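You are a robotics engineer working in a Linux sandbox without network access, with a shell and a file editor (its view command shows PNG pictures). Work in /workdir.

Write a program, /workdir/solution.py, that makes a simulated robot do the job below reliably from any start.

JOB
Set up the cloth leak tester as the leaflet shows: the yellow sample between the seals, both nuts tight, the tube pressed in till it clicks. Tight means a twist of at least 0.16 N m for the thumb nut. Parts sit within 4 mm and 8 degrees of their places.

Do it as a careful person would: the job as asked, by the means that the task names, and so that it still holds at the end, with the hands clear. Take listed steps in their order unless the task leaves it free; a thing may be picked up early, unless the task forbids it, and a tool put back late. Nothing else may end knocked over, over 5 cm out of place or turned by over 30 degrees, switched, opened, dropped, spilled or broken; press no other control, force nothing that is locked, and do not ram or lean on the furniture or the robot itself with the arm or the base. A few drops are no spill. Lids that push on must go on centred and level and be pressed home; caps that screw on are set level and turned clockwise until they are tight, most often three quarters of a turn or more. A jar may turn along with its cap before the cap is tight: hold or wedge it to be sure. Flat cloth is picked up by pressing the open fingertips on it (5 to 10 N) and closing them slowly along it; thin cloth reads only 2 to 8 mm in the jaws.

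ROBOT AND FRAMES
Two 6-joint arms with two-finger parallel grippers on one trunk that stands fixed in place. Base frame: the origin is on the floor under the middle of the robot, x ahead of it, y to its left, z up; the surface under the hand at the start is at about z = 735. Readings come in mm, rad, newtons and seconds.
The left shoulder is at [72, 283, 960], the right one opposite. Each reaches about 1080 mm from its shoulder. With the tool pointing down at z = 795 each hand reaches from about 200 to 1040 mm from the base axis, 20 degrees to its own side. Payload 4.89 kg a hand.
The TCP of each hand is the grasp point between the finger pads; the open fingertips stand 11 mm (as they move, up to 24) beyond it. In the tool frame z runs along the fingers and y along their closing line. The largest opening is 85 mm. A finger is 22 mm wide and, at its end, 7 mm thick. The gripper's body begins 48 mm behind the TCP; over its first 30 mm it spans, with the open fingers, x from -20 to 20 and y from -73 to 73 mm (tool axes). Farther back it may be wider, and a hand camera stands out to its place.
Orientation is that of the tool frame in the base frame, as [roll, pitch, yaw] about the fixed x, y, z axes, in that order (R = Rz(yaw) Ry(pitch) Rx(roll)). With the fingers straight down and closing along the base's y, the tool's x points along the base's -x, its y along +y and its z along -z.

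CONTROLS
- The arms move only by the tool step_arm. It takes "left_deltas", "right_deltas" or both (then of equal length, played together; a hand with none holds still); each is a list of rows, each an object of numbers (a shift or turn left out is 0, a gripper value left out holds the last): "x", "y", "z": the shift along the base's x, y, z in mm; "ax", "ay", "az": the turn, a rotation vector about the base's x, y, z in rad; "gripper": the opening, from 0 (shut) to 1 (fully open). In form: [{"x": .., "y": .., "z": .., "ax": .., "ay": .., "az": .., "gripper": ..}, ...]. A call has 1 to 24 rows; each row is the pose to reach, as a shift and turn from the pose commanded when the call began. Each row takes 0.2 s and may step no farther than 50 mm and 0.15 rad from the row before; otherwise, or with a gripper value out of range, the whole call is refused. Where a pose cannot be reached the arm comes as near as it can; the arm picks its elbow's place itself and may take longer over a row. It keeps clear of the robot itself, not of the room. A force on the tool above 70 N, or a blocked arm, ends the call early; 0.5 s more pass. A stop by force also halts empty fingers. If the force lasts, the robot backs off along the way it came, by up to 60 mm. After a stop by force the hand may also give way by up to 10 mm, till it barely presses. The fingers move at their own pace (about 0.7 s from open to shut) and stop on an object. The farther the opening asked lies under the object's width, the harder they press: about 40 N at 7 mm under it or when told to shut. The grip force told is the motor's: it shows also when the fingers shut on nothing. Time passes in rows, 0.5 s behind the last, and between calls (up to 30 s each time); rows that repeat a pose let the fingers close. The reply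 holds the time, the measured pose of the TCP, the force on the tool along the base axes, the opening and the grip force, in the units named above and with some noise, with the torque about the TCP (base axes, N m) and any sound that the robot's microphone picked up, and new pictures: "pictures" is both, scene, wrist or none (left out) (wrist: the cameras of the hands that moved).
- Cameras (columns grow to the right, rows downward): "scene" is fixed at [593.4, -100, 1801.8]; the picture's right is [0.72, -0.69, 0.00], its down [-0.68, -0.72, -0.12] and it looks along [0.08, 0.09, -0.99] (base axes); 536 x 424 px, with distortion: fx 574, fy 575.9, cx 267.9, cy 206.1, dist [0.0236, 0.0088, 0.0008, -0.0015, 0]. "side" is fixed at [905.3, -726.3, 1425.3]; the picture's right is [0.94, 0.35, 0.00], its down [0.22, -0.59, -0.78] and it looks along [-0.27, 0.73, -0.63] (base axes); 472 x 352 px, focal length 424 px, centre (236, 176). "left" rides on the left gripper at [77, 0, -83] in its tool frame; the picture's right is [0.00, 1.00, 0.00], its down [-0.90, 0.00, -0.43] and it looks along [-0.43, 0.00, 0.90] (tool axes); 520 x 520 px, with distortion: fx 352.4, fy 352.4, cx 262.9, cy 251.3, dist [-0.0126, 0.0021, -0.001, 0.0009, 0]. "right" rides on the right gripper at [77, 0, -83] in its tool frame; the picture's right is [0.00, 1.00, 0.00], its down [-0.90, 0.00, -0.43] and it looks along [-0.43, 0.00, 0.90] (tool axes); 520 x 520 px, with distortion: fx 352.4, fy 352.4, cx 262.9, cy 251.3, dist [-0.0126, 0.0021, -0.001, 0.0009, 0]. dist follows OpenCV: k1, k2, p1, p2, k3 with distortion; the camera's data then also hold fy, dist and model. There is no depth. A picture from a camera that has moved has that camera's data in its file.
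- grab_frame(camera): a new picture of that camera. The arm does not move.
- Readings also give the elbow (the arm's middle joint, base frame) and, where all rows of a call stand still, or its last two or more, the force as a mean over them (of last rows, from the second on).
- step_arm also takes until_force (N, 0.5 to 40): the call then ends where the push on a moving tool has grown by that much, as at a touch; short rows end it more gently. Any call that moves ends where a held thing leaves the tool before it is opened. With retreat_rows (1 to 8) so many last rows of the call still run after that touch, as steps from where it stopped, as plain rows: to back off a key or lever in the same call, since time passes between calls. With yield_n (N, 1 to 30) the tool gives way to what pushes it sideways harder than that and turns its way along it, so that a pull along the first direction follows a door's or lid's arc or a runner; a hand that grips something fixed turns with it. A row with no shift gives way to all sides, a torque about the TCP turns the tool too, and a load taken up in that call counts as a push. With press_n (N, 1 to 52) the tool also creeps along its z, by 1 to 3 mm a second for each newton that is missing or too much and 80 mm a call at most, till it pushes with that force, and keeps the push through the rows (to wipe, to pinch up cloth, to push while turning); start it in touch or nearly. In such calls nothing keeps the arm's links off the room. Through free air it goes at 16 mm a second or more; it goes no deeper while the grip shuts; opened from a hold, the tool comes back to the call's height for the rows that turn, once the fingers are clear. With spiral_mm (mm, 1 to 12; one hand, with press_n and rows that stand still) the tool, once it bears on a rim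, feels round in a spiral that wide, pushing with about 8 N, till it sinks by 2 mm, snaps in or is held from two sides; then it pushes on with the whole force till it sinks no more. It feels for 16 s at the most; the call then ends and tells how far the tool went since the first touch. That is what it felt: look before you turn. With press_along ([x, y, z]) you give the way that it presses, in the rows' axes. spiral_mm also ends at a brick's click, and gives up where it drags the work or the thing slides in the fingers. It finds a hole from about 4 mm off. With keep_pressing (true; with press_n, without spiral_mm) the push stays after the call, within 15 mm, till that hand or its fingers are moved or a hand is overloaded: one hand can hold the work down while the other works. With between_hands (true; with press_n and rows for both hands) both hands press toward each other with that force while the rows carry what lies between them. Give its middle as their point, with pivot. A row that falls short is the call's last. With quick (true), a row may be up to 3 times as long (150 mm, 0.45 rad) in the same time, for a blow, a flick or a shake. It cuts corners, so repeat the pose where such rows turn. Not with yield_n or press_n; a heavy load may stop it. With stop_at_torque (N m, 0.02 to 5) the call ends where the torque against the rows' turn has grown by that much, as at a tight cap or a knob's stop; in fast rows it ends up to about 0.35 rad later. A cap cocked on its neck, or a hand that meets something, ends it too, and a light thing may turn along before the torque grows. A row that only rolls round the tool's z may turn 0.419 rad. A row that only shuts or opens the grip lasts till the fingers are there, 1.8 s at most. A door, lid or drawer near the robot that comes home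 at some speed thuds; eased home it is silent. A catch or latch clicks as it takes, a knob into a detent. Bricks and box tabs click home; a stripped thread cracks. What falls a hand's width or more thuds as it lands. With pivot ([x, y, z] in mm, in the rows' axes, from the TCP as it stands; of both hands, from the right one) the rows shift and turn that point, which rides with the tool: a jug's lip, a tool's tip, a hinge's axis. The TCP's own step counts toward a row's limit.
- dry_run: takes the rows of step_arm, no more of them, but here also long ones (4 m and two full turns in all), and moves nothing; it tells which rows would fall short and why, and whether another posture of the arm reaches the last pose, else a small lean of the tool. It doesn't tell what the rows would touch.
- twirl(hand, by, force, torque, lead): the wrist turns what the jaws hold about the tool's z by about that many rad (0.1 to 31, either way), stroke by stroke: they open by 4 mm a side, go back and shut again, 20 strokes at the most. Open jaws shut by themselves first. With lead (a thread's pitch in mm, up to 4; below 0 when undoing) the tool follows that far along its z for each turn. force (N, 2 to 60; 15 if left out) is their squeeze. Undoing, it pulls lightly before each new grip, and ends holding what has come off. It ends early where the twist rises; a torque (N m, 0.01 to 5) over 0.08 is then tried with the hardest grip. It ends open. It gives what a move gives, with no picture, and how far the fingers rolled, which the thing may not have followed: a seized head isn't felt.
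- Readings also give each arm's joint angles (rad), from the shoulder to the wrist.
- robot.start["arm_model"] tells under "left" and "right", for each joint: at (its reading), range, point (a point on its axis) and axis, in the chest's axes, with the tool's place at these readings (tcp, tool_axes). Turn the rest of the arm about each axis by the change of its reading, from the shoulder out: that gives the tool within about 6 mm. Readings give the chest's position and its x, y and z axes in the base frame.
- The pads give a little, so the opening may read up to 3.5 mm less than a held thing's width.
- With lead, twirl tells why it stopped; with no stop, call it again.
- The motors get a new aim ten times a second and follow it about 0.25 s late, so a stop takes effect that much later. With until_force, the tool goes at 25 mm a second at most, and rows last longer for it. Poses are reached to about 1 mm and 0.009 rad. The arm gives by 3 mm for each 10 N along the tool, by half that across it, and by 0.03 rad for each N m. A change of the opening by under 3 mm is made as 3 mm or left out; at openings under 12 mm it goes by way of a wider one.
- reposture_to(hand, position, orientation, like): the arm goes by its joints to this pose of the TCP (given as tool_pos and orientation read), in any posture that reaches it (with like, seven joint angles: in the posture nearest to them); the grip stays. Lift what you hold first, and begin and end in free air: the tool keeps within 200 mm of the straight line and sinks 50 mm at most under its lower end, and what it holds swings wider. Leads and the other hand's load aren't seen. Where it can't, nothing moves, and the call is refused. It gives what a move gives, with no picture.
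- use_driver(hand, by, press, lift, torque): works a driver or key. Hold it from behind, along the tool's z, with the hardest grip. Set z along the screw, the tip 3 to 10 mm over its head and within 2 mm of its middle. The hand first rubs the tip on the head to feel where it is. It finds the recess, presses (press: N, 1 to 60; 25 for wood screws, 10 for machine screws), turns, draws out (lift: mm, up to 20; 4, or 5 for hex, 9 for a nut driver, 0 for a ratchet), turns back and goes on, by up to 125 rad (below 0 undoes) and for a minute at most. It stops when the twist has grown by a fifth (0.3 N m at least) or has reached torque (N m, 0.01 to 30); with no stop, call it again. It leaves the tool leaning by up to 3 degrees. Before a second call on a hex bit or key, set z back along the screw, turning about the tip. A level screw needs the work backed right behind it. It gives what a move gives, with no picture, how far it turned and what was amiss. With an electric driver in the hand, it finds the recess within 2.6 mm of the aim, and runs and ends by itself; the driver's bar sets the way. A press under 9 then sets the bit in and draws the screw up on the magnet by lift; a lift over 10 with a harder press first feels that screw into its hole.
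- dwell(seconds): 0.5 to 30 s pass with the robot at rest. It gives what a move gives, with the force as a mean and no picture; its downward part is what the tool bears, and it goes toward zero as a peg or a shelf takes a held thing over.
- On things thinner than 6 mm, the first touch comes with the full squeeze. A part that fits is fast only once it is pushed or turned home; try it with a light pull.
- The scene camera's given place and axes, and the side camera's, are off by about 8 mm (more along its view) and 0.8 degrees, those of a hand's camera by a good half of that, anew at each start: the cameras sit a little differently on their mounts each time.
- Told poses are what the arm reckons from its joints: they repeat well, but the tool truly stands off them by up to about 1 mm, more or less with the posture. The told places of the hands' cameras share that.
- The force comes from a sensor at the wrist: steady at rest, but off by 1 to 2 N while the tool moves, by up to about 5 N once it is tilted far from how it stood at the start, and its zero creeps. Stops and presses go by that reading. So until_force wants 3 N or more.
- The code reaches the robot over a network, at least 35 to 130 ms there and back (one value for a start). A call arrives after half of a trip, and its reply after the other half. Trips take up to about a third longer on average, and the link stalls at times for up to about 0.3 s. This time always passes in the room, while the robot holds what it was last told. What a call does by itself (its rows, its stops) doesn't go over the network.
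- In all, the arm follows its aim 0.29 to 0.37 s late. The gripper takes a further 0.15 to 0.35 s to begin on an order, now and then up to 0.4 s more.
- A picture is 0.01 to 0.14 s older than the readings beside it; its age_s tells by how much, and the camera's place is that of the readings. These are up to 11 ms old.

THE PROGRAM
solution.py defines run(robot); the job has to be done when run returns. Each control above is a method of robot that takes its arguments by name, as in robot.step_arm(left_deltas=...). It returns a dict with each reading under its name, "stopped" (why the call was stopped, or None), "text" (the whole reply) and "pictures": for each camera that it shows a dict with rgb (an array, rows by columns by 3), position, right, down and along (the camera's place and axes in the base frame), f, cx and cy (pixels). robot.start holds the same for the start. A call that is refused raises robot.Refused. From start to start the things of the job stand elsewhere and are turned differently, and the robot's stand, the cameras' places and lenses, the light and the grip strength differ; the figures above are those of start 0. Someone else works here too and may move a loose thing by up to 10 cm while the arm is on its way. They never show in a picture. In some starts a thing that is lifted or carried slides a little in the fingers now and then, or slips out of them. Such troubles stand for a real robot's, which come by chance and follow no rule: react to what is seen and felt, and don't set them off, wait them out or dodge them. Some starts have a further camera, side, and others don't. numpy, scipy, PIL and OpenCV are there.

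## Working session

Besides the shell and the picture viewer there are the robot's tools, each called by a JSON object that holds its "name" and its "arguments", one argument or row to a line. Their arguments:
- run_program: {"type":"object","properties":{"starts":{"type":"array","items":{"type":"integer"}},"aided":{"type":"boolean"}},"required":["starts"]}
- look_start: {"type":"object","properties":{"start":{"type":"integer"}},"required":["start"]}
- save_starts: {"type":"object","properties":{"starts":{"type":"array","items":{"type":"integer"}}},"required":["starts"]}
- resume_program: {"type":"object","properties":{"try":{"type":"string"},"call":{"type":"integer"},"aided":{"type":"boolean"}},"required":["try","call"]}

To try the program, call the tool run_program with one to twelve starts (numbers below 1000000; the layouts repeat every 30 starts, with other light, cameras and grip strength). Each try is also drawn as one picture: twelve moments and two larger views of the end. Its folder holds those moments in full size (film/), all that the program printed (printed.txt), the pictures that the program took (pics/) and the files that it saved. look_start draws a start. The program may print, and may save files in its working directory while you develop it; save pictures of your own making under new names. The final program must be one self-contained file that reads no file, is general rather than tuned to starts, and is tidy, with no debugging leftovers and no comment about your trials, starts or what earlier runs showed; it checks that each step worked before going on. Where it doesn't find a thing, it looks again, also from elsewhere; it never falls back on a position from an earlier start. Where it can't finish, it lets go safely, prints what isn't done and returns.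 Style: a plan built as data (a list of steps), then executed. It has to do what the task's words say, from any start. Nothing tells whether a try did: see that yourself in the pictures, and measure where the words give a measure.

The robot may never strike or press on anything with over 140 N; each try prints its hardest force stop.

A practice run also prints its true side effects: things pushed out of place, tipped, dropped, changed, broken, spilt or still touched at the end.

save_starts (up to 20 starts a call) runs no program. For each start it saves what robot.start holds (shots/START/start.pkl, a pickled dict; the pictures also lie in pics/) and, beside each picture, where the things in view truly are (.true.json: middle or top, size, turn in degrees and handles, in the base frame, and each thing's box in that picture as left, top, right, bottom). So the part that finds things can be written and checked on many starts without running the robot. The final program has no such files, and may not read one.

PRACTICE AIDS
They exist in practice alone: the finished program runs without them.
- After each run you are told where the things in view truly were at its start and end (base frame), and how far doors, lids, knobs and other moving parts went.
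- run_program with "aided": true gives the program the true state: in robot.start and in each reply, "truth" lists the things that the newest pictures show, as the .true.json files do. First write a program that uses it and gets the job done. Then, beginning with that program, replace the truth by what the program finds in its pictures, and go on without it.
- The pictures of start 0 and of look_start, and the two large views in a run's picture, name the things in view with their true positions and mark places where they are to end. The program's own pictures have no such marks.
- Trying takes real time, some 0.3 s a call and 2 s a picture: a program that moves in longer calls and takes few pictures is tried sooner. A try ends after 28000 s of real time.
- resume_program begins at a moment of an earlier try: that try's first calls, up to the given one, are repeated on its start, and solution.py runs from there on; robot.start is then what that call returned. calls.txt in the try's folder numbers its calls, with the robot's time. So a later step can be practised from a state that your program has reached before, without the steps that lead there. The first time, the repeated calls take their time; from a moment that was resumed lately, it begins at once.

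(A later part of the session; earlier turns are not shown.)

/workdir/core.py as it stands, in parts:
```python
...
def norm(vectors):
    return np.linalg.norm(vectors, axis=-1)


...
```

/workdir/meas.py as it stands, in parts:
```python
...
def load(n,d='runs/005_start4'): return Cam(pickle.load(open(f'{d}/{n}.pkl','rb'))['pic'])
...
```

View /workdir/runs/040_start413/film.png

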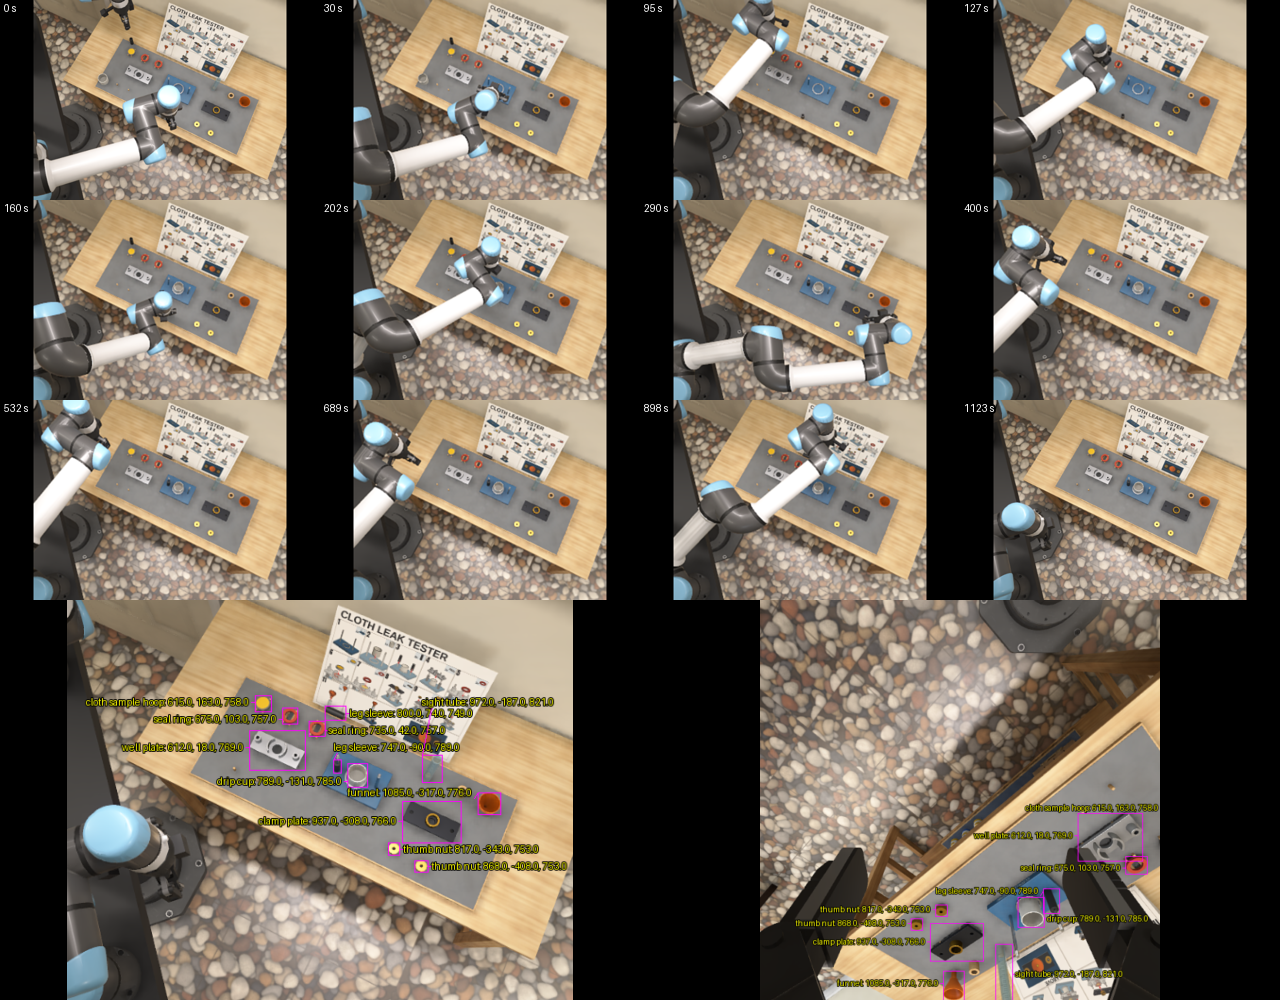

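```bash
cd /workdir && cat t59.py && cat sheet.py && wc -l src/* && ls runs/040_start413/pics | grep png | tr '\n' ' '
```

```text
"""redo the first survey from the pictures of a plain run: t59.py core_module runs..."""
import sys,glob,json,importlib,time
import numpy as np
from PIL import Image
C=importlib.import_module(sys.argv[1]); globals().update({k:v for k,v in vars(C).items() if not k.startswith('__')})
np.set_printoptions(suppress=True,precision=1)
def pic(f):
    d=json.load(open(f[:-4]+'.json')); d['rgb']=np.array(Image.open(f).convert('RGB')); return d
def survey(run):
    W=World(); W.board[:]=find_board([View(pic(run+'/pics/000_scene.png'))],BOARD_TOP); mount=np.eye(4); views=[]
    for f in sorted(glob.glob(run+'/pics/*_right.png'))[1:10]:
        p=pic(f); tool=View(p).told@inverse(CAMERA)
        views.append(View(p,W.board,mount,tool,Thing('f',finger_shape(85),tool)))
    base=W.search('base',BASE,views[:4],W.spot(0,20),60)
    W.things['base']=base.at(calibrate(base,views,mount,[])); W.board[:]=W.base.pose@inverse(BASE_ON_BOARD)
    return W,views[:4]
if __name__=='__main__':
  for run in sys.argv[2:]:
    W,views=survey(run); out=[]
    for step in sorted(PUTS.values(),key=lambda s:-s.shape.half.prod()):
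        t=W.find(step.part,step.shape,views)
        if t: W.things[step.part]=t
        if not t or step.shape is NUT or t.match<.6 or t.tilt>.1: out.append(step.part+' '+str(t and '%.2f %s %.0f'%(t.match,carry(inverse(W.board),[t.middle])[0],np.degrees(t.tilt))))
    print(run[-3:],' | '.join(out),flush=True)
import sys,cv2,numpy as np,glob
run=sys.argv[1]; k=float(sys.argv[2]); cols=int(sys.argv[3]); ims=[]
for a in sys.argv[4:]:
    r,n=a.split(':') if ':' in a else (run,a)
    im=cv2.imread(glob.glob(f'/workdir/runs/{r}/pics/{int(n):03d}_*.png')[0]); im=cv2.resize(im,None,fx=k,fy=k,interpolation=cv2.INTER_AREA)
    cv2.putText(im,a,(3,14),0,.5,(0,255,255),1); ims.append(im)
while len(ims)%cols: ims.append(0*ims[0])
cv2.imwrite('/workdir/v/a.png',np.vstack([np.hstack(ims[r:r+cols]) for r in range(0,len(ims),cols)]))
  100 src/10_geometry.py
  266 src/20_shapes.py
   91 src/30_body.py
  309 src/40_vision.py
  178 src/50_world.py
  252 src/60_arm.py
  125 src/65_grasp.py
   40 src/70_job.py
  535 src/80_run.py
 1896 total
000_left.png 000_right.png 000_scene.png 000_side.png 006_right.png 008_right.png 011_right.png 013_right.png 016_right.png 018_right.png 021_right.png 024_right.png 027_right.png 031_right.png 034_right.png 038_right.png 041_right.png 044_right.png 047_right.png 051_right.png 054_right.png 060_right.png 062_right.png 065_right.png 069_right.png 073_right.png 075_right.png 079_right.png 083_right.png 086_right.png 089_right.png 091_right.png 095_right.png 101_right.png 103_right.png 107_right.png 110_right.png 112_right.png 114_right.png 116_right.png 119_right.png 122_right.png 125_right.png 128_right.png 130_right.png 132_right.png 134_right.png 136_right.png 139_right.png 141_right.png 143_right.png 145_right.png 147_right.png 150_right.png 152_right.png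 154_right.png 156_right.png 159_right.png 162_right.png 164_right.png 167_right.png 169_right.png 172_right.png 177_right.png 179_right.png 182_right.png 185_right.png 187_right.png 189_right.png 191_right.png 194_right.png 196_right.png 198_right.png 200_right.png 202_right.png 204_right.png 206_right.png 208_right.png 210_right.png 213_right.png 216_right.png 219_right.png 221_right.png 224_right.png 226_right.png 228_right.png 230_right.png 232_right.png 236_right.png 238_right.png 242_right.png 244_right.png 246_right.png 248_right.png 250_right.png 253_right.png 258_right.png 260_right.png 263_right.png 265_right.png 267_right.png 269_right.png 271_right.png 274_right.png 276_right.png 278_right.png 280_right.png 282_right.png 284_right.png 286_right.png 288_right.png 291_right.png 293_right.png 295_right.png 299_right.png 301_right.png 303_right.png 305_right.png 308_right.png 310_right.png 312_right.png 315_right.png 317_right.png 321_right.png 323_right.png 325_right.png 327_right.png 329_right.png 332_right.png 
```

```bash
cd /workdir && cat src/50_world.py
```

```text
# ------------------------------------------------------------------------- what is where, as known

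# How far a pose may be off before it is fitted: three shifts and three turns.
RESTING = (4, 4, 0.6, 0.006, 0.006, 0.1)
LEANING = (5, 5, 5, 0.25, 0.25, 0.25)
SEATED = (1.5, 1.5, 1, 0.004, 0.004, 0.01)
STANDING = (1, 1, 0.5, 0.0005, 0.0005, 0.003)
FLANKED = (2, 2, 0.6, 0.004, 0.004, 0.03)
GRIPPED = (1, 0.3, 0.4, 0.004, 0.015, 0.004)
SLID = (2, 0.3, 2, 0.004, 0.05, 0.02)
TILTS = grid(span(0.6, 0.2), span(0.6, 0.2), [0])
# How a part may have moved in the fingers: not at all, a little, or much. Swings, slides, and the doubt after them.
SLIDES = [([0], [0], GRIPPED), (span(0.08, 0.008), span(6.4, 0.4), GRIPPED), (span(0.6, 0.05), span(16, 0.8), SLID)]


class World:
    """The furniture and the last seen poses of the base and the parts."""

    def __init__(self):
        self.board = np.eye(4)
        self.things = {}
        self.lost = {}      # where the parts that have gone astray were last known to be
        self.misses = []    # tool poses at which a grip has failed
        self.sounds = []

    @property
    def base(self):
        return self.things["base"]

    def lose(self, thing):
        self.things.pop(thing.name, None)
        self.lost[thing.name] = thing.middle

    def others(self, name=None):
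        return [thing for thing in self.things.values() if thing.name != name]

    def obstacles(self, name=None):
        fixtures = [Thing("furniture", FURNITURE, self.board), Thing("holders", HOLDERS, self.board),
                    Thing("leaflet", LEAFLET, self.board @ LEAFLET_ON_BOARD), Thing("trunk", TRUNK, np.eye(4))]
        return fixtures + self.others(name)

    def spot(self, x, y, z=0):
        return carry(self.board, [(x, y, z)])[0]

    def ground(self, points, name=None):
        """The height of the table, the board or the plate that lies under each of the points."""
        heights = np.full(len(points), self.board[2, 3] - BOARD_THICK)
        for thing in self.obstacles(name)[:1] + [thing for thing in self.others(name) if not thing.shape.round]:
            _, _, z, half_x, half_y, half_z = thing.shape.solids[0, :6]
            over = (np.abs(carry(inverse(thing.pose), points)[:, :2]) < (half_x, half_y)).all(1)
            heights[over] = np.maximum(heights[over], thing.pose[2, 3] + z + half_z)
        return heights

    def depth(self, thing):
        """How far the thing reaches into the board or the table, which a real one cannot."""
        return max(-self.obstacles()[0].distance(carry(thing.pose, thing.shape.hull)).min(), 0)

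    def unsunk(self, thing):
        return thing.at(shifted(thing.pose, min(self.depth(thing), 3) * Z))

    def room(self, points, name=None):
        """How much bare board there is round each of the points, as seen from above."""
        local = carry(inverse(self.board), points) * (1, 1, 0) + 12 * Z
        to_edge = (BOARD_HALF + 25 - np.abs(local[..., :2])).min(-1)
        return np.min([to_edge] + [thing.distance(carry(self.board, local)) for thing in self.obstacles(name)[1:]], 0)

    def is_possible(self, thing, overlap=3.5):
        """Whether the thing would be over the table and clear of all else that is known."""
        furniture, holders, *obstacles = self.obstacles(thing.name)
        points = np.vstack([carry(thing.pose, thing.shape.hull), thing.middle])
        under = np.r_[thing.middle[:2], self.board[2, 3] - 3 * BOARD_THICK]
        twins = [other for other in obstacles if other.shape is thing.shape]
        collars = [other.middle for other in obstacles if other.shape is CLAMP_PLATE]
        if thing.shape is NUT and norm(np.array([self.spot(*FUNNEL_HOLDER[:3]), *collars]) - thing.middle).min() < 22:
            return False    # the funnel's holder and the clamp plate's collar look much like a nut
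        return (furniture.distance(under[None])[0] < -5 < holders.distance(thing.middle[None])[0]
                and not any(twin.is_near(thing.middle, thing.shape.half.min() / 2) for twin in twins)
                and all(other.distance(points).min() > -overlap for other in obstacles))

    def exposure(self, thing, views):
        """The largest share of the thing that a view shows against the table, and not against its own colour."""
        furniture, _, leaflet = self.obstacles()[:3]
        masks = [leaflet] + [other for other in self.others(thing.name) if other.shape.paint[0] == thing.shape.paint[0]]
        shares = [0]
        for view in views:
            points = view.paint(thing)
            if len(points):
                beyond = points + 400 * unit(points - view.eye)
                shares.append((view.shows(beyond, masks) & furniture.hides(beyond, view.eye)).mean())
        return max(shares)

    def refine(self, thing, views):
        """The thing fitted as it rests; or leaning on something, where that suits the pictures better."""
        others = self.others(thing.name)
        rests = [thing.settled, thing.settled.overturned] if thing.shape.tricky else [thing.settled]
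        resting = best_of(seek(rest, views, grid(span(7, 0.7), span(7, 0.7), [0]), RESTING, others) for rest in rests)
        starts = [resting] if apart(thing.pose, thing.settled.pose)[1] < 0.02 else [resting, thing]
        guesses = [fit(start, views, LEANING, others, reaches=WIDE_REACHES) for start in starts]
        if best_of([resting, *guesses]).match < GOOD:
            shifts = grid(span(9, 1.5), span(9, 1.5), span(10, 2))
            guesses.append(seek(thing, views, shifts, LEANING, others, turns=TILTS))
        for guess in [resting, *guesses]:
            guess.match -= 0.08 * max(self.depth(guess) - 1.5, 0)
        leaning = best_of(guesses)
        return leaning if leaning.match > resting.match + 0.07 else resting

    def rests(self, shape, tilts, turns):
        """Poses in which the shape rests at these tilts, with its middle over the origin."""
        for tilt, share in product(tilts, np.arange(turns) / turns):
            level = tilt in (0, PI)
            if share == 0 or not (level and shape.round):
                yaw = share * (PI if level or shape.reversible else 2 * PI)
                yield shape.grounded(self.board @ spun(Z, yaw) @ spun(Y, tilt))

    def search(self, name, shape, views, around=None, radius=0, any_way=False, shun=(), tile=60):
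        """Looks for a thing all over the table, or round a point. Gives the best guess, if there is one."""
        middle = self.spot(0, 0) if around is None else around
        pitch = np.clip(1.5 * min(norm(view.eye - middle) / view.lens[0, 0] for view in views), 1, 2.2)
        square = grid(*[np.arange(-tile / 2, tile / 2, pitch)] * 2, [0])
        tiles = [carry(self.board, spot + square) for spot in grid(span(600, tile), 80 + span(300, tile), [0])]
        if around is not None:
            tiles = [places[norm(places[:, :2] - around[:2]) < radius] for places in tiles]
        tiles = [np.c_[places[:, :2], self.ground(places, name)] for places in tiles if len(places)]
        guesses = []
        rests = self.rests(shape, (0,) + shape.fallen, 24) if any_way else self.rests(shape, [0], 1)
        for rest, lift, places in product(rests, (0, RAIL_HEIGHT) if shape.flat else (0,), tiles):
            thing = Thing(name, shape, shifted(rest, places[0] + lift * Z))
            score = scan(thing, views, places - places[0])
            guesses.append((score.max(), thing.at(shifted(thing.pose, places[score.argmax()] - places[0]))))
        chosen = []
        for score, thing in sorted(guesses, key=lambda guess: -guess[0])[:200]:
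            rivals = sum(norm(other.middle - thing.middle) < 25 for other in chosen)
            is_new = rivals < 3 and all(norm(thing.middle - place) > 25 for place in shun)
            if (score > 0.12 and len(chosen) < 8 and is_new and self.is_possible(thing, 12 if shape.flat else 6)
                    and self.exposure(thing, views) > 0.3):
                chosen.append(thing)
        chosen = list(filter(self.is_possible, (self.refine(thing, views) for thing in chosen)))
        for thing in chosen:
            thing.match *= min(1, self.exposure(thing, views) / 0.6)
            if thing.tilt > 3 and not shape.tricky:     # overturned, it shows only some of its upright edges
                thing.match -= 0.1
        return best_of(chosen)

    def search_propped(self, name, shape, views, around, radius):
        """Looks for a thing that leans on the leaflet, with its foot on the board or in the gap behind it."""
        face = self.board @ LEAFLET_ON_BOARD @ frame(LEAFLET_THICK * Z)
        normal, along, across = face[:3, 2], *self.board[:3, :2].T
        feet = carry(self.board, grid(span(LEAFLET.half[0], 1.5), [0], np.linspace(-BOARD_THICK, 0, 4)))
        feet, guesses = feet[np.abs((feet - around) @ along) < radius], []
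        tilts = np.arange(0.15, PI if shape.reversible else 2 * PI, 0.15)
        for yaw, tilt in product(PI / 2 + span(1.2, 0.2), tilts) if len(feet) else ():
            rest = shape.grounded(self.board @ spun(Z, yaw) @ spun(Y, tilt))
            gaps = (feet - face[:3, 3]) @ normal + (carry(rest, shape.hull) @ normal).min()
            places = feet - np.outer(gaps / (across @ normal), across)
            score = scan(Thing(name, shape, shifted(rest, places[0])), views, places - places[0])
            guesses.append((score.max(), Thing(name, shape, shifted(rest, places[score.argmax()]))))
        chosen = [fit(thing, views, LEANING, self.others(name), reaches=WIDE_REACHES)
                  for score, thing in sorted(guesses, key=lambda guess: -guess[0])[:5] if score > 0.12]
        return best_of(thing for thing in chosen if self.is_possible(thing, 8))

    def find(self, name, shape, views, around=None, radius=0, shun=()):
        """The best guess at the thing, upright or fallen, if there is one worth the name."""
        thing = self.search(name, shape, views, around, radius, shun=shun)
        if thing and thing.match < 0.8:
            thing = best_of([thing, self.search(name, shape, views, thing.middle, 45, True, shun)])
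        if not thing or thing.match < SURE + 0.08:
            thing = best_of([thing, self.search(name, shape, views, around, radius, True, shun)])
        return thing if thing and thing.match > MAYBE else None

    def free_rests(self, thing, rest):
        """Poses in which the thing can be put down, resting so, on bare board in front of the tester."""
        spots = carry(self.board, grid(span(360, 30), np.arange(-120, 91, 30), [0]))
        room = self.room(spots, thing.name) - norm(thing.shape.half)
        spots = spots[np.argsort(norm(spots - self.spot(0, -80)) - 12 * np.minimum(room, 45))[:3]]
        rolls = [0, PI] if abs(rest[2, 2]) < 0.99 else [0]
        turned = np.concatenate([spun(Z, np.radians(np.arange(0, 360, 30))) @ rest @ spun(Z, roll) for roll in rolls])
        return np.concatenate([shifted(turned, spot) for spot in spots])
```

```bash
cd /workdir && cat src/80_run.py
```

```text
ATTEMPTS = 10           # at each step
SEARCHES = 3            # for a part that is nowhere to be seen
EASY = 1.3              # up to this cost of a way, the other arm is not asked
PITCH = 1.25            # of the rods' thread
TIGHT = 0.27            # N m to which the nuts are turned; the job asks for 0.16
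PUSHES = (22, 36, 50)   # N with which the tube is pressed, until it clicks
STRAIGHT_DOWN = [0, 0, -1]
PECKS = [spun(Z, (spot + ring / 2) * PI / 3)[:3, 0] * radius
         for ring, radius in enumerate((0, 1.1, 1.9, 2.2)) for spot in range(6 if radius else 1)]


class Job:
    """Carries out the plan with one arm at a time, while the other one is parked out of the way."""

    def __init__(self, robot):
        self.robot, self.world = robot, World()
        self.arm, self.idle = Arm(robot, "right", self.world), Arm(robot, "left", self.world)
        self.seated = {}    # the step that put each part in, and how far above its seat it is

    # ---- the two arms

    def calibrate_camera(self, views, side=0):
        """Finds how the camera of the arm at work sits, from these views of the base and some closer ones."""
        world, base = self.world, self.world.base
        sides = (0, 0.45), (PI / 2, 0), (0, -0.45), (-PI / 2, 0), (3, 0)
        close = self.pictures([(base.middle - 20 * Z, 280, side + yaw, tilt) for yaw, tilt in sides])
        tester = base.topped([world.things[part] for part in self.seated])
        loose = [thing for thing in world.others("base") if thing.name not in self.seated]
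        self.place_tester(base.at(calibrate(tester, views + close, self.arm.mount, loose)))
        self.arm.is_calibrated = True

    def swap(self):
        """Parks the arm at work and brings in the other one."""
        self.arm.travel(PARKED, FULL_OPENING)
        self.arm, self.idle = self.idle, self.arm
        if not self.arm.is_calibrated:
            try:
                self.calibrate_camera(self.pictures([(self.world.base.middle, 420, yaw, 0) for yaw in (0, PI / 2)]))
            except Trouble:
                self.swap()
                self.idle.is_fit = False
                raise

    def choose(self, plan):
        """The way that the plan gives for the arm at work; or for the other one, if it does much better."""
        way = plan(self.arm)
        if not way or way.cost > EASY and self.idle.is_fit:
            other = plan(self.idle)
            if other and (not way or other.cost < way.cost - 0.5):
                self.swap()
                return other
        return way

    # ---- finding things

    def pictures(self, outlooks):
        """Views of targets, each from a distance and a side; those that cannot be taken are left out."""
        views, ahead = [], turn_of(self.world.board[:3, :3])[2] + PI / 2
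        for target, distance, yaw, tilt in outlooks:
            with suppress(NoWay):
                self.arm.travel(self.arm.outlook(target, distance, pointing(ahead + yaw, tilt)), FULL_OPENING)
                views.append(self.arm.look())
        if not views:
            raise NoWay("the camera cannot be brought to look there")
        return views

    def survey(self, number):
        """Views of the whole table, from other places each time."""
        spot = self.world.spot
        if self.arm.side != "right":
            self.swap()
        if number % 2 == 0:
            return self.pictures([(spot(x, 0), 480, 0, 0.1 * number) for x in (-360, -120, 120, 360)])
        places = [(x, -90) for x in (450, 225, 0, -225, -450)] + [(x, 130) for x in (-450, -225, 0, 225, 450)]
        return self.pictures([(spot(x, y), 350, number * PI / 2, 0) for x, y in places])

    def get_bearings(self, attempt):
        """Finds the board, the way the hand camera sits, and the parts."""
        world = self.world
        scenes = [View(self.robot.start["pictures"]["scene"])]
        if attempt:
            self.arm.travel(TUCKED)
            scenes.append(View(self.robot.grab_frame(camera="scene")["pictures"]["scene"]))
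        world.board[:] = find_board(scenes, BOARD_TOP)
        self.idle.travel(PARKED)
        views = self.survey(attempt)
        base = world.search("base", BASE, views, world.spot(0, 20), 60)
        if not base or base.match < MAYBE:
            raise Trouble("the tester's base was not found")
        world.things["base"] = base
        self.calibrate_camera(views, attempt)
        world.board[:] = world.base.pose @ inverse(BASE_ON_BOARD)
        for step in sorted(PUTS.values(), key=lambda step: -step.shape.half.prod()):
            thing = world.find(step.part, step.shape, views)
            if thing:
                world.things[step.part] = thing

    def take_stock(self):
        """Looks again for the parts that are missing or in doubt, so that none is left in the hand's way unknown."""
        for step in PUTS.values():
            thing = self.world.things.get(step.part)
            if thing and thing.match < SURE + 0.08:
                self.world.lose(thing)
        for step in PUTS.values():
            if step.part not in self.world.things:
                with suppress(Trouble):
                    self.persist(lambda attempt: self.locate(step), 1)

    def look_closely(self, step, around, radius, side):
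        """The best guess at a part near a point, seen from three sides. It may be caught on the way to its seat."""
        world = self.world
        around = np.r_[around[:2], world.ground(around[None], step.part)[0] + 15]
        sides = (0, 0.2), (1.9, 0), (-1.9, 0)
        views = self.pictures([(around, 200 + radius, side + yaw, tilt) for yaw, tilt in sides])
        guesses = [world.find(step.part, step.shape, views, around, radius)]
        if step.host in world.things and norm(self.seat(step)[:2, 3] - around[:2]) < radius:
            thing, others = Thing(step.part, step.shape, self.seat(step)), world.others(step.part)
            caught = seek(thing, views, grid(span(3, 1), span(3, 1), np.arange(step.depth + 6)), SEATED, others)
            guesses.append(world.refine(caught, views))
        return best_of(guesses)

    def look_at_leaflet(self, step, radius=130):
        """The best guess at a part that has fallen against the leaflet, on the stretch where it was lost."""
        world = self.world
        foot = world.spot(carry(inverse(world.board), [world.lost[step.part]])[0, 0], BOARD_HALF[1])
        views = self.pictures([(foot, 200 + radius, yaw, 0) for yaw in (0, 1.9, -1.9)])
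        return world.search_propped(step.part, step.shape, views, foot, radius)

    def leads(self, step):
        """Places where a part may be, each with a radius: where it was last, then what shows all over the table."""
        if step.part in self.world.lost:
            yield self.world.lost[step.part], 130
        shun = []
        for number in range(3):
            views = self.survey(number)
            for _ in range(2):
                guess = self.world.find(step.part, step.shape, views, shun=shun)
                if not guess:
                    break
                shun.append(guess.middle)
                yield guess.middle, 50

    def locate(self, step):
        """Follows the leads until one of them is convincing; the more have failed, the less it takes.

        The leaflet comes last, as its print can be mistaken for parts.
        """
        best = None
        for number, (place, radius) in enumerate(self.leads(step)):
            with suppress(NoWay):
                best = best_of([best, self.look_closely(step, place, radius, number)])
            if best and best.match > max(GOOD - 0.04 * number, SURE):
                break
        if (not best or best.match < SURE) and step.part in self.world.lost:
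            best = self.look_at_leaflet(step)
        if not best or best.match < SURE:
            raise Missing(f"the {step.part} is nowhere to be seen")
        self.world.things[step.part] = best

    def follow(self, name, view):
        """Brings a part and its neighbours up to date from a picture; any of them may have been moved."""
        world = self.world
        old = world.things[name]
        thing = world.refine(old, [*old.views, view])
        unmoved = agreement(thing, [view], world.others(name))
        if unmoved < GOOD:
            moved = world.refine(old, [view])
            if moved.match < GOOD:
                moved = best_of([moved, world.find(name, old.shape, [view], old.middle, 120)])
            if unmoved < max(moved.match - 0.2, SURE - 0.08) or thing.match < SURE:
                thing = moved
        if thing.match < SURE:
            world.lose(old)
            raise Trouble(f"the {name} is not where it was")
        world.things[name] = thing
        for other in world.others(name):
            if other.name not in ("base", *self.seated) and norm(other.middle - thing.middle) < 200:
                if fit(other, [view], RESTING, world.others(other.name)).match < SURE:
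                    moved = world.search(other.name, other.shape, [view], thing.middle, 90)
                    if moved and moved.match > GOOD and norm(moved.middle - other.middle) < 120:
                        world.things[other.name] = moved

    # ---- the tester as it grows

    def seat(self, step):
        return self.world.things[step.host].pose @ frame(step.seat)

    def goal(self, step):
        """The pose down to which the hand must be able to bring the part."""
        return shifted(self.seat(step), step.drop * Z)

    def height(self, step, thing):
        """How far the part is above its seat, and how far it is off to the side or out of true there."""
        pose = inverse(self.seat(step)) @ thing.pose
        middle = carry(pose, [thing.shape.middle])[0] - thing.shape.middle
        return middle[2], norm(middle[:2]) + 40 * thing.at(pose).tilt

    def place_tester(self, base):
        self.world.things["base"] = base
        for part, (step, height) in self.seated.items():
            self.world.things[part].pose = self.seat(step) @ frame(height * Z)

    def sight_host(self, step, view):
        """Brings the tester up to date from a picture, so that the seat is known as this view has it."""
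        world, arm = self.world, self.arm
        for name in dict.fromkeys(["base", step.host]):
            others = [other for other in world.others(name) if other.name != step.part]
            others += [arm.held if arm.load else world.things[step.part]]
            seen = fit(world.things[name], [view], STANDING, others, reaches=(3, 2.5, 2, 2))
            if seen.match > SURE and name == "base":
                self.place_tester(seen)
            elif seen.match > SURE:
                world.things[name] = seen

    def review(self, target):
        """Views of a point on the tester from three sides. The tester is sought if it is not where it was."""
        views = self.pictures([(target, 220, yaw, 0.2) for yaw in (0, 1.9, -1.9)])
        base, others = self.world.base, self.world.others("base")
        seen = seek(base, views, grid(span(5, 0.5), span(5, 0.5), [0]), STANDING, others)
        if seen.match < SURE:
            shifts, turns = grid(span(110, 1.5), span(110, 1.5), [0]), grid([0], [0], span(0.4, 0.04))
            seen = seek(base, views, shifts, (3, 3, 0.3, 0.0005, 0.0005, 0.05), others, turns=turns)
        if seen.match > SURE:
            self.place_tester(seen)
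        return views

    def sight_seated(self, step, views):
        """The part as it shows at its seat or a little above it; aside of it, where that suits the pictures better."""
        thing, others = Thing(step.part, step.shape, self.seat(step)), self.world.others(step.part)
        heights = np.arange(-1, max(step.slack, 3) + 1, 0.5)
        centred, aside = (seek(thing, views, grid(span(half, 0.5), span(half, 0.5), heights), SEATED, others,
                               reaches=(3, 2.5, 2, 2)) for half in (0, 2))
        return aside if aside.match > centred.match + 0.07 else centred

    def is_seated(self, step, thing):
        height, offset = self.height(step, thing)
        return -3 < height < step.slack and offset < 4

    def verify(self, step):
        """Looks whether the part sits where it should; from elsewhere too, if the first look leaves doubt."""
        view = self.arm.look()
        self.sight_host(step, view)
        thing = self.sight_seated(step, [view])
        is_dragged = step.host == "base" and self.height(step, thing)[1] > 2    # the tester may have gone along
        if thing.match < SURE + 0.08 or not self.is_seated(step, thing) or is_dragged:
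            thing = self.sight_seated(step, self.review(thing.middle))
        if thing.match < SURE - 0.05 or not self.is_seated(step, thing):
            self.seated.pop(step.part, None)
            self.world.lose(thing)
            raise Trouble(f"the {step.part} does not sit where it should")
        height = self.height(step, thing)[0] if step.slack > 4 else 0
        self.seated[step.part] = step, height
        self.world.things[step.part] = thing.at(self.seat(step) @ frame(height * Z))

    # ---- handling

    def plan_pick(self, step):
        """The way to take the part: for its seat, or else for a rest from which it can be taken anew."""
        world = self.world
        thing = world.unsunk(world.things[step.part])
        aims = [(alike(step.shape, self.goal(step)), step.rise)]
        tilts = [0] + [tilt for tilt in sorted(step.shape.fallen) if 0.5 < tilt < thing.tilt + 0.3]
        aims += [(world.free_rests(thing, rest), 40) for rest in world.rests(step.shape, tilts, 1)]
        for goals, rise in aims:
            way = self.choose(lambda arm: plan_grasp(arm, thing, goals, rise))
            if way:
                return way
        world.lose(thing)
        raise Trouble(f"there is no way to take the {step.part}")

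    def approach(self, step):
        """Brings the hand over the part, and after it if it is not where it was. Gives the way down to it."""
        way = self.plan_pick(step)
        for _ in range(5):
            self.arm.travel(way.lane[-1], FULL_OPENING)
            self.follow(step.part, self.arm.look())
            way = self.plan_pick(step)
            distance, angle = apart(self.arm.pose, way.lane[-1])
            if distance < 12 and angle < 0.15:
                return way
        raise Trouble(f"the {step.part} does not stay in one place")

    def pick_up(self, step):
        way = self.approach(step)
        world, arm, tool = self.world, self.arm, inverse(way.pose) @ way.lane[0]
        world.misses.append(way.lane[0])    # until the part is seen to come along
        if arm.play(through([arm.pose, *way.lane[::-1]], 4.5), way.opening, until_force=8):
            raise Trouble(f"the fingers met something on their way to the {step.part}")
        thing, view, others = Thing(step.part, step.shape.plain, way.pose), arm.look(), world.others(step.part)
        if view.shows(view.outline(thing)[0], others).mean() > 0.15:    # else the grip alone has to tell
            thing = best_of([seek(thing, [view], grid(span(half, 0.5), span(half, 0.5), [0]), FLANKED, others)
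                             for half in (0, 5)])
            if thing.match < SURE - 0.1:
                raise Trouble(f"the {step.part} is not between the fingers")
        grasp = shifted(thing.pose @ tool, -step.shape.sink * Z)
        if apart(arm.pose, grasp)[0] > 0.7:
            arm.glide(grasp, 2)
        offset = (inverse(thing.pose @ tool) @ arm.pose)[:3, 3] * (1, 0, 1)
        arm.rest(step.shape.grip[0] - step.shape.squeeze)
        if not -4.5 < arm.read("width") - step.shape.held_width < 4.5 + step.shape.squash or not arm.is_gripping:
            raise Trouble(f"the fingers did not get the {step.part}")
        arm.load = Thing(step.part, step.shape, inverse(tool @ frame(offset)))
        if arm.play(through([arm.pose, shifted(arm.pose, LIFT * Z)], 8)):
            raise Trouble(f"the {step.part} did not come along")
        world.misses.pop()
        self.sight_load(arm.look())

    def sight_load(self, view):
        """Brings the pose of the part in the fingers up to date, if the picture shows it well enough."""
        arm, shape = self.arm, self.arm.load.shape
        held = replace(arm.held, shape=replace(shape, clear=shape is TUBE))
        axes, others = arm.pose[:3, :3], self.world.others(held.name)
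        pivot = arm.pose @ frame((fingertip(arm.opening) - 8) * Z)
        widths = arm.read("width") - np.array([1, 0.2, 1.8]) if shape.squash else [shape.grip[0]]
        squashes = [np.diag([1, width / shape.grip[0], 1, 1]) for width in widths]
        best = (SURE - 0.1, arm.load)
        for angles, slides, doubt in SLIDES:
            swung = pivot @ spun(Y, angles) @ inverse(pivot) @ held.pose
            shifts = grid(slides, [0], slides) @ axes.T
            scores = np.array([scan(held.at(pose @ squashes[0]), [view], shifts) for pose in swung])
            which, shift = np.unravel_index(scores.argmax(), scores.shape)
            for squash in squashes:
                start = held.at(shifted(swung[which], shifts[shift]) @ squash)
                seen = fit(start, [view], doubt, others, axes, (3, 2.5, 2, 2) if doubt is GRIPPED else REACHES)
                pose = seen.pose @ inverse(squash)
                moved = norm(carry(pose, shape.hull) - carry(held.pose, shape.hull)).max()
                merit = seen.match - min(0.008 * moved, 0.15)
                best = max(best, (merit, arm.load.at(inverse(arm.pose) @ pose)), key=lambda pair: pair[0])
            if best[0] > GOOD:
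                break
        arm.load = best[1]

    def lower(self, gap, slow_from=0):
        """Goes straight down from `gap` above a seat until the part touches; slowly where it is likely to."""
        heights = [gap]
        while heights[-1] > -6 or len(heights) < 3:
            heights.append(heights[-1] - (1.2 if heights[-1] < 7 or heights[-1] > slow_from else 4))
        self.arm.play(shifted(self.arm.pose, np.outer(np.array(heights[1:]) - gap, Z)), until_force=6)

    def feel(self, step):
        """Feels the part down into its seat, round about where it is caught on an edge. Tells whether it got there."""
        arm = self.arm
        for spirals in range(step.spirals + 1):
            if spirals:
                arm.rest(press_n=9, spiral_mm=1 + spirals, press_along=STRAIGHT_DOWN)
            self.lower(self.height(step, arm.held)[0], step.depth - 18)
            if spirals or not -2 < self.height(step, arm.held)[0] < step.slack - 0.5:
                self.sight_load(arm.look())
            height, offset = self.height(step, arm.held)
            if height < step.slack - 0.5 or offset > 5:
                break
        return height < step.slack - 0.5

    def insert(self, step, way):
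        """Lines the part up over its seat and brings it down, each time a little aside of the try before.

        Tells whether it got there; if not, the part is over its seat again.
        """
        arm, turn_in_seat, over = self.arm, inverse(self.goal(step)) @ way.pose, (step.depth + 3) * Z
        start = self.line_up(step) @ turn_in_seat @ inverse(arm.load.pose)
        distance, angle = apart(way.lane[0], shifted(start, step.drop * Z))
        if distance > 7 or angle > 0.06:
            return False
        arm.glide(shifted(start, over), 4)
        for aside in PECKS[:step.pecks]:
            miss = (self.line_up(step) - arm.held.pose @ inverse(turn_in_seat))[:3, 3] + over + aside
            if norm(miss[:2]) > 8:
                break
            if norm(miss[:2]) > 0.2:
                arm.glide(shifted(arm.pose, miss), 2)
            if self.feel(step):
                return True
            arm.rise(max(step.depth + 4 - self.height(step, arm.held)[0], 5))
        arm.rise(way.lane[-1][2, 3] - arm.pose[2, 3])
        return False

    def line_up(self, step):
        """Looks at the part in the fingers and at its seat. Gives the seat."""
        view = self.arm.look()
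        self.sight_load(view)
        self.sight_host(step, view)
        return self.seat(step)

    def deliver(self, step):
        """Takes the part in the fingers to its seat and lets it go there. Tells whether that worked."""
        arm = self.arm
        for _ in range(4):
            way = best_way(arm, arm.load, alike(step.shape, self.goal(step)), inverse(arm.load.pose), step.rise)
            if not way:
                break
            arm.convey(way.lane[-1])
            if self.insert(step, way):
                self.let_go(way)
                return True
        return False

    def let_go(self, way):
        arm = self.arm
        self.world.things[arm.load.name], arm.load = arm.held, None
        arm.rest(way.opening)
        if arm.rise(way.lane[-1][2, 3] - way.lane[0][2, 3]):
            raise Trouble("the hand did not come free")

    def set_down(self):
        """Puts the part in the fingers down on a free place of the board."""
        arm = self.arm
        way = plan_rest(arm)
        if not way:
            raise Trouble(f"there is no place to put the {arm.load.name} down")
        arm.convey(way.lane[-1])
        self.lower(arm.pose[2, 3] - way.lane[0][2, 3])
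        self.let_go(way)

    # ---- the steps

    def put(self, step):
        """Brings the part to its seat, by way of other places and holds where that is needed."""
        self.world.sounds.clear()
        for _ in range(4):
            if not self.arm.load:
                if step.part not in self.world.things:
                    self.locate(step)
                if self.is_seated(step, self.world.things[step.part]):
                    return self.verify(step)
                self.pick_up(step)
            if self.deliver(step):
                return self.verify(step)
            self.set_down()
            self.review(self.seat(step)[:3, 3])
        raise Trouble(f"no hold on the {step.part} gets it to its seat")

    def tighten(self, step):
        """Runs the nut down its rod until it takes the twist, looking after each go how far it has come."""
        nut, hold = self.world.things[step.part], holds(step.shape)[0]
        way = self.choose(lambda arm: best_way(arm, nut, alike(nut.shape, nut.pose), hold.tool, 22))
        if not way:
            raise Trouble(f"the hand cannot get over the {step.part}")
        arm, loose, stopped = self.arm, replace(step, slack=step.depth), None
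        arm.travel(way.lane[-1], way.opening)
        for _ in range(7):
            view = arm.look()
            self.sight_host(step, view)
            nut = self.sight_seated(loose, [view])
            if nut.match < SURE:
                nut = nut.at(self.seat(step) @ frame(self.seated[step.part][1] * Z))
            height = self.height(step, nut)[0]
            self.seated[step.part] = step, height
            if stopped:
                break
            centred = nut.pose[:3, 3] + (max(-height, 0) + hold.tool[2, 3]) * Z
            upright = frame(centred, swing(arm.pose[:3, 2], -Z) @ arm.pose[:3, :3])
            if arm.play(through([arm.pose, upright], 3), until_force=8):
                raise Trouble(f"the fingers met something on their way to the {step.part}")
            angle = float(2 * PI * np.clip(height / PITCH + 1, 1, 4.9))
            stopped = arm.command("twirl", hand=arm.side, by=angle, force=15, torque=TIGHT, lead=PITCH)["stopped"]
        arm.rise(40)
        if not stopped or "twist" not in stopped or height > step.slack:
            raise Trouble(f"the {step.part} did not come tight")
        self.verify(step)

    def press(self, step):
        """Presses on the tube's rim with the fingertips, harder each time, until it clicks."""
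        world, tube = self.world, self.world.things[step.part]
        way = self.choose(lambda arm: plan_press(arm, tube))
        if not way:
            raise Trouble(f"the hand cannot get over the {step.part}")
        arm, touch, rim = self.arm, way.lane[0], [step.shape.height * Z]
        arm.travel(way.lane[-1], way.opening)
        seen = fit(tube, [arm.look()], (1, 1, 0.5, 0.02, 0.02, 0.01), world.others(step.part))
        if seen.match > SURE:
            touch = shifted(touch, (carry(seen.pose, rim) - carry(way.pose, rim))[0])
        arm.glide(shifted(touch, 4 * Z), 4)
        if not arm.play(through([arm.pose, shifted(touch, -5 * Z)], 1), until_force=5):
            raise Trouble(f"the fingers missed the {step.part}")
        for push in PUSHES:
            if not self.has_clicked():
                arm.rest(rows=8, press_n=push, press_along=STRAIGHT_DOWN)
        arm.rise(35)
        arm.rest(FULL_OPENING)
        if not self.has_clicked():
            raise Trouble(f"the {step.part} did not click")
        self.verify(step)

    def has_clicked(self):
        return any("snap" in sound or "click" in sound for sound in self.world.sounds)

    def carry_out(self, step):
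        if step.action != "put" and step.part not in self.seated:
            self.put(PUTS[step.part])
        getattr(self, step.action)(step)

    def recover(self):
        """Gets the hand up and clear, with its part if it still has it."""
        arm = self.arm
        arm.rest(None if arm.load else arm.opening + 12)
        if arm.pose[2, 3] < self.world.board[2, 3] + 330:
            arm.rise(30 if arm.load else 125)

    def persist(self, action, attempts=ATTEMPTS):
        """Tries an action until it works, with the hand brought clear after each failure."""
        searches = 0
        for attempt in range(attempts):
            try:
                return action(attempt)
            except Trouble as trouble:
                print(f"Trouble: {trouble}")
                with suppress(Trouble):
                    self.recover()
                searches += isinstance(trouble, Missing)
                if searches == SEARCHES:
                    break
        raise Trouble("too many attempts have failed")

    def withdraw(self):
        """Puts down what is still in the fingers and takes the hand away from the work."""
        if self.arm.load:
            self.set_down()
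        self.arm.travel(TUCKED, FULL_OPENING)


def run(robot):
    job, left = Job(robot), list(PLAN)
    try:
        job.persist(job.get_bearings)
        job.take_stock()
        while left:
            job.persist(lambda attempt: job.carry_out(left[0]))
            left.pop(0)
    except Trouble:
        print("Not done:", ", ".join(f"{step.action} the {step.part}" for step in left))
    try:
        job.persist(lambda attempt: job.withdraw(), 3)
    except Trouble:
        print("Not done: taking the hand clear")
```

```bash
cd /workdir && OMP_NUM_THREADS=1 python3 - <<'E'
import json,glob,numpy as np,cv2
from PIL import Image
P=np.array([800,74,749.])
out=[]
for f in sorted(glob.glob('runs/040_start413/pics/*_right.png')):
    n=int(f.split('/')[-1][:3])
    if n<95: continue
    d=json.load(open(f[:-4]+'.json'))
    r=P-np.array(d['position']); z=r@np.array(d['along'])
    u=d['cx']+d['f']*(r@np.array(d['right']))/z; v=d['cy']+d['f']*(r@np.array(d['down']))/z
    if z>0 and 20<u<500 and 20<v<500: out.append((n,int(u),int(v),int(np.linalg.norm(r))))
print(out)
ims=[]
for n,u,v,dd in sorted(out,key=lambda o:o[3])[:20]:
    im=cv2.imread('runs/040_start413/pics/%03d_right.png'%n); im=cv2.copyMakeBorder(im,80,80,80,80,0)
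    c=cv2.resize(im[v:v+160,u:u+160],None,fx=1.5,fy=1.5,interpolation=cv2.INTER_CUBIC)
    cv2.putText(c,'%d d%d'%(n,dd),(3,14),0,.5,(0,255,255),1); ims.append(c)
while len(ims)%5: ims.append(0*ims[0])
cv2.imwrite('v/a.png',np.vstack([np.hstack(ims[r:r+5]) for r in range(0,len(ims),5)]))
E
```

```text
[(95, 283, 489, 343), (101, 275, 202, 344), (103, 247, 205, 342), (107, 268, 182, 339), (110, 130, 317, 599), (112, 282, 306, 552), (114, 442, 293, 603), (119, 421, 363, 623), (130, 103, 457, 632), (132, 49, 329, 490), (141, 204, 105, 334), (143, 234, 329, 389), (150, 112, 286, 611), (152, 283, 294, 575), (154, 434, 284, 623), (164, 149, 357, 379), (167, 276, 209, 328), (169, 252, 206, 327), (172, 266, 183, 324), (177, 274, 202, 344), (179, 251, 204, 342), (182, 268, 182, 339), (185, 130, 316, 600), (187, 282, 306, 552), (189, 441, 292, 603), (196, 102, 458, 631), (198, 47, 331, 490), (206, 204, 105, 335), (208, 231, 329, 389), (216, 424, 364, 623), (224, 136, 304, 624), (226, 283, 295, 576), (228, 434, 284, 623), (232, 50, 210, 331), (238, 348, 342, 357), (244, 422, 331, 371), (248, 274, 211, 328), (250, 249, 208, 327), (253, 266, 184, 324), (258, 275, 201, 344), (260, 248, 204, 342), (263, 268, 182, 339), (265, 131, 319, 600), (267, 282, 306, 552), (269, 439, 294, 603), (276, 102, 457, 631), (278, 46, 330, 489), (286, 204, 105, 334), (288, 233, 328, 390), (295, 421, 365, 623), (303, 136, 303, 625), (305, 283, 296, 576), (308, 431, 283, 623), (317, 148, 358, 378), (323, 497, 115, 311), (325, 166, 339, 355), (327, 274, 210, 328), (329, 250, 206, 327), (332, 266, 183, 324)]
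```

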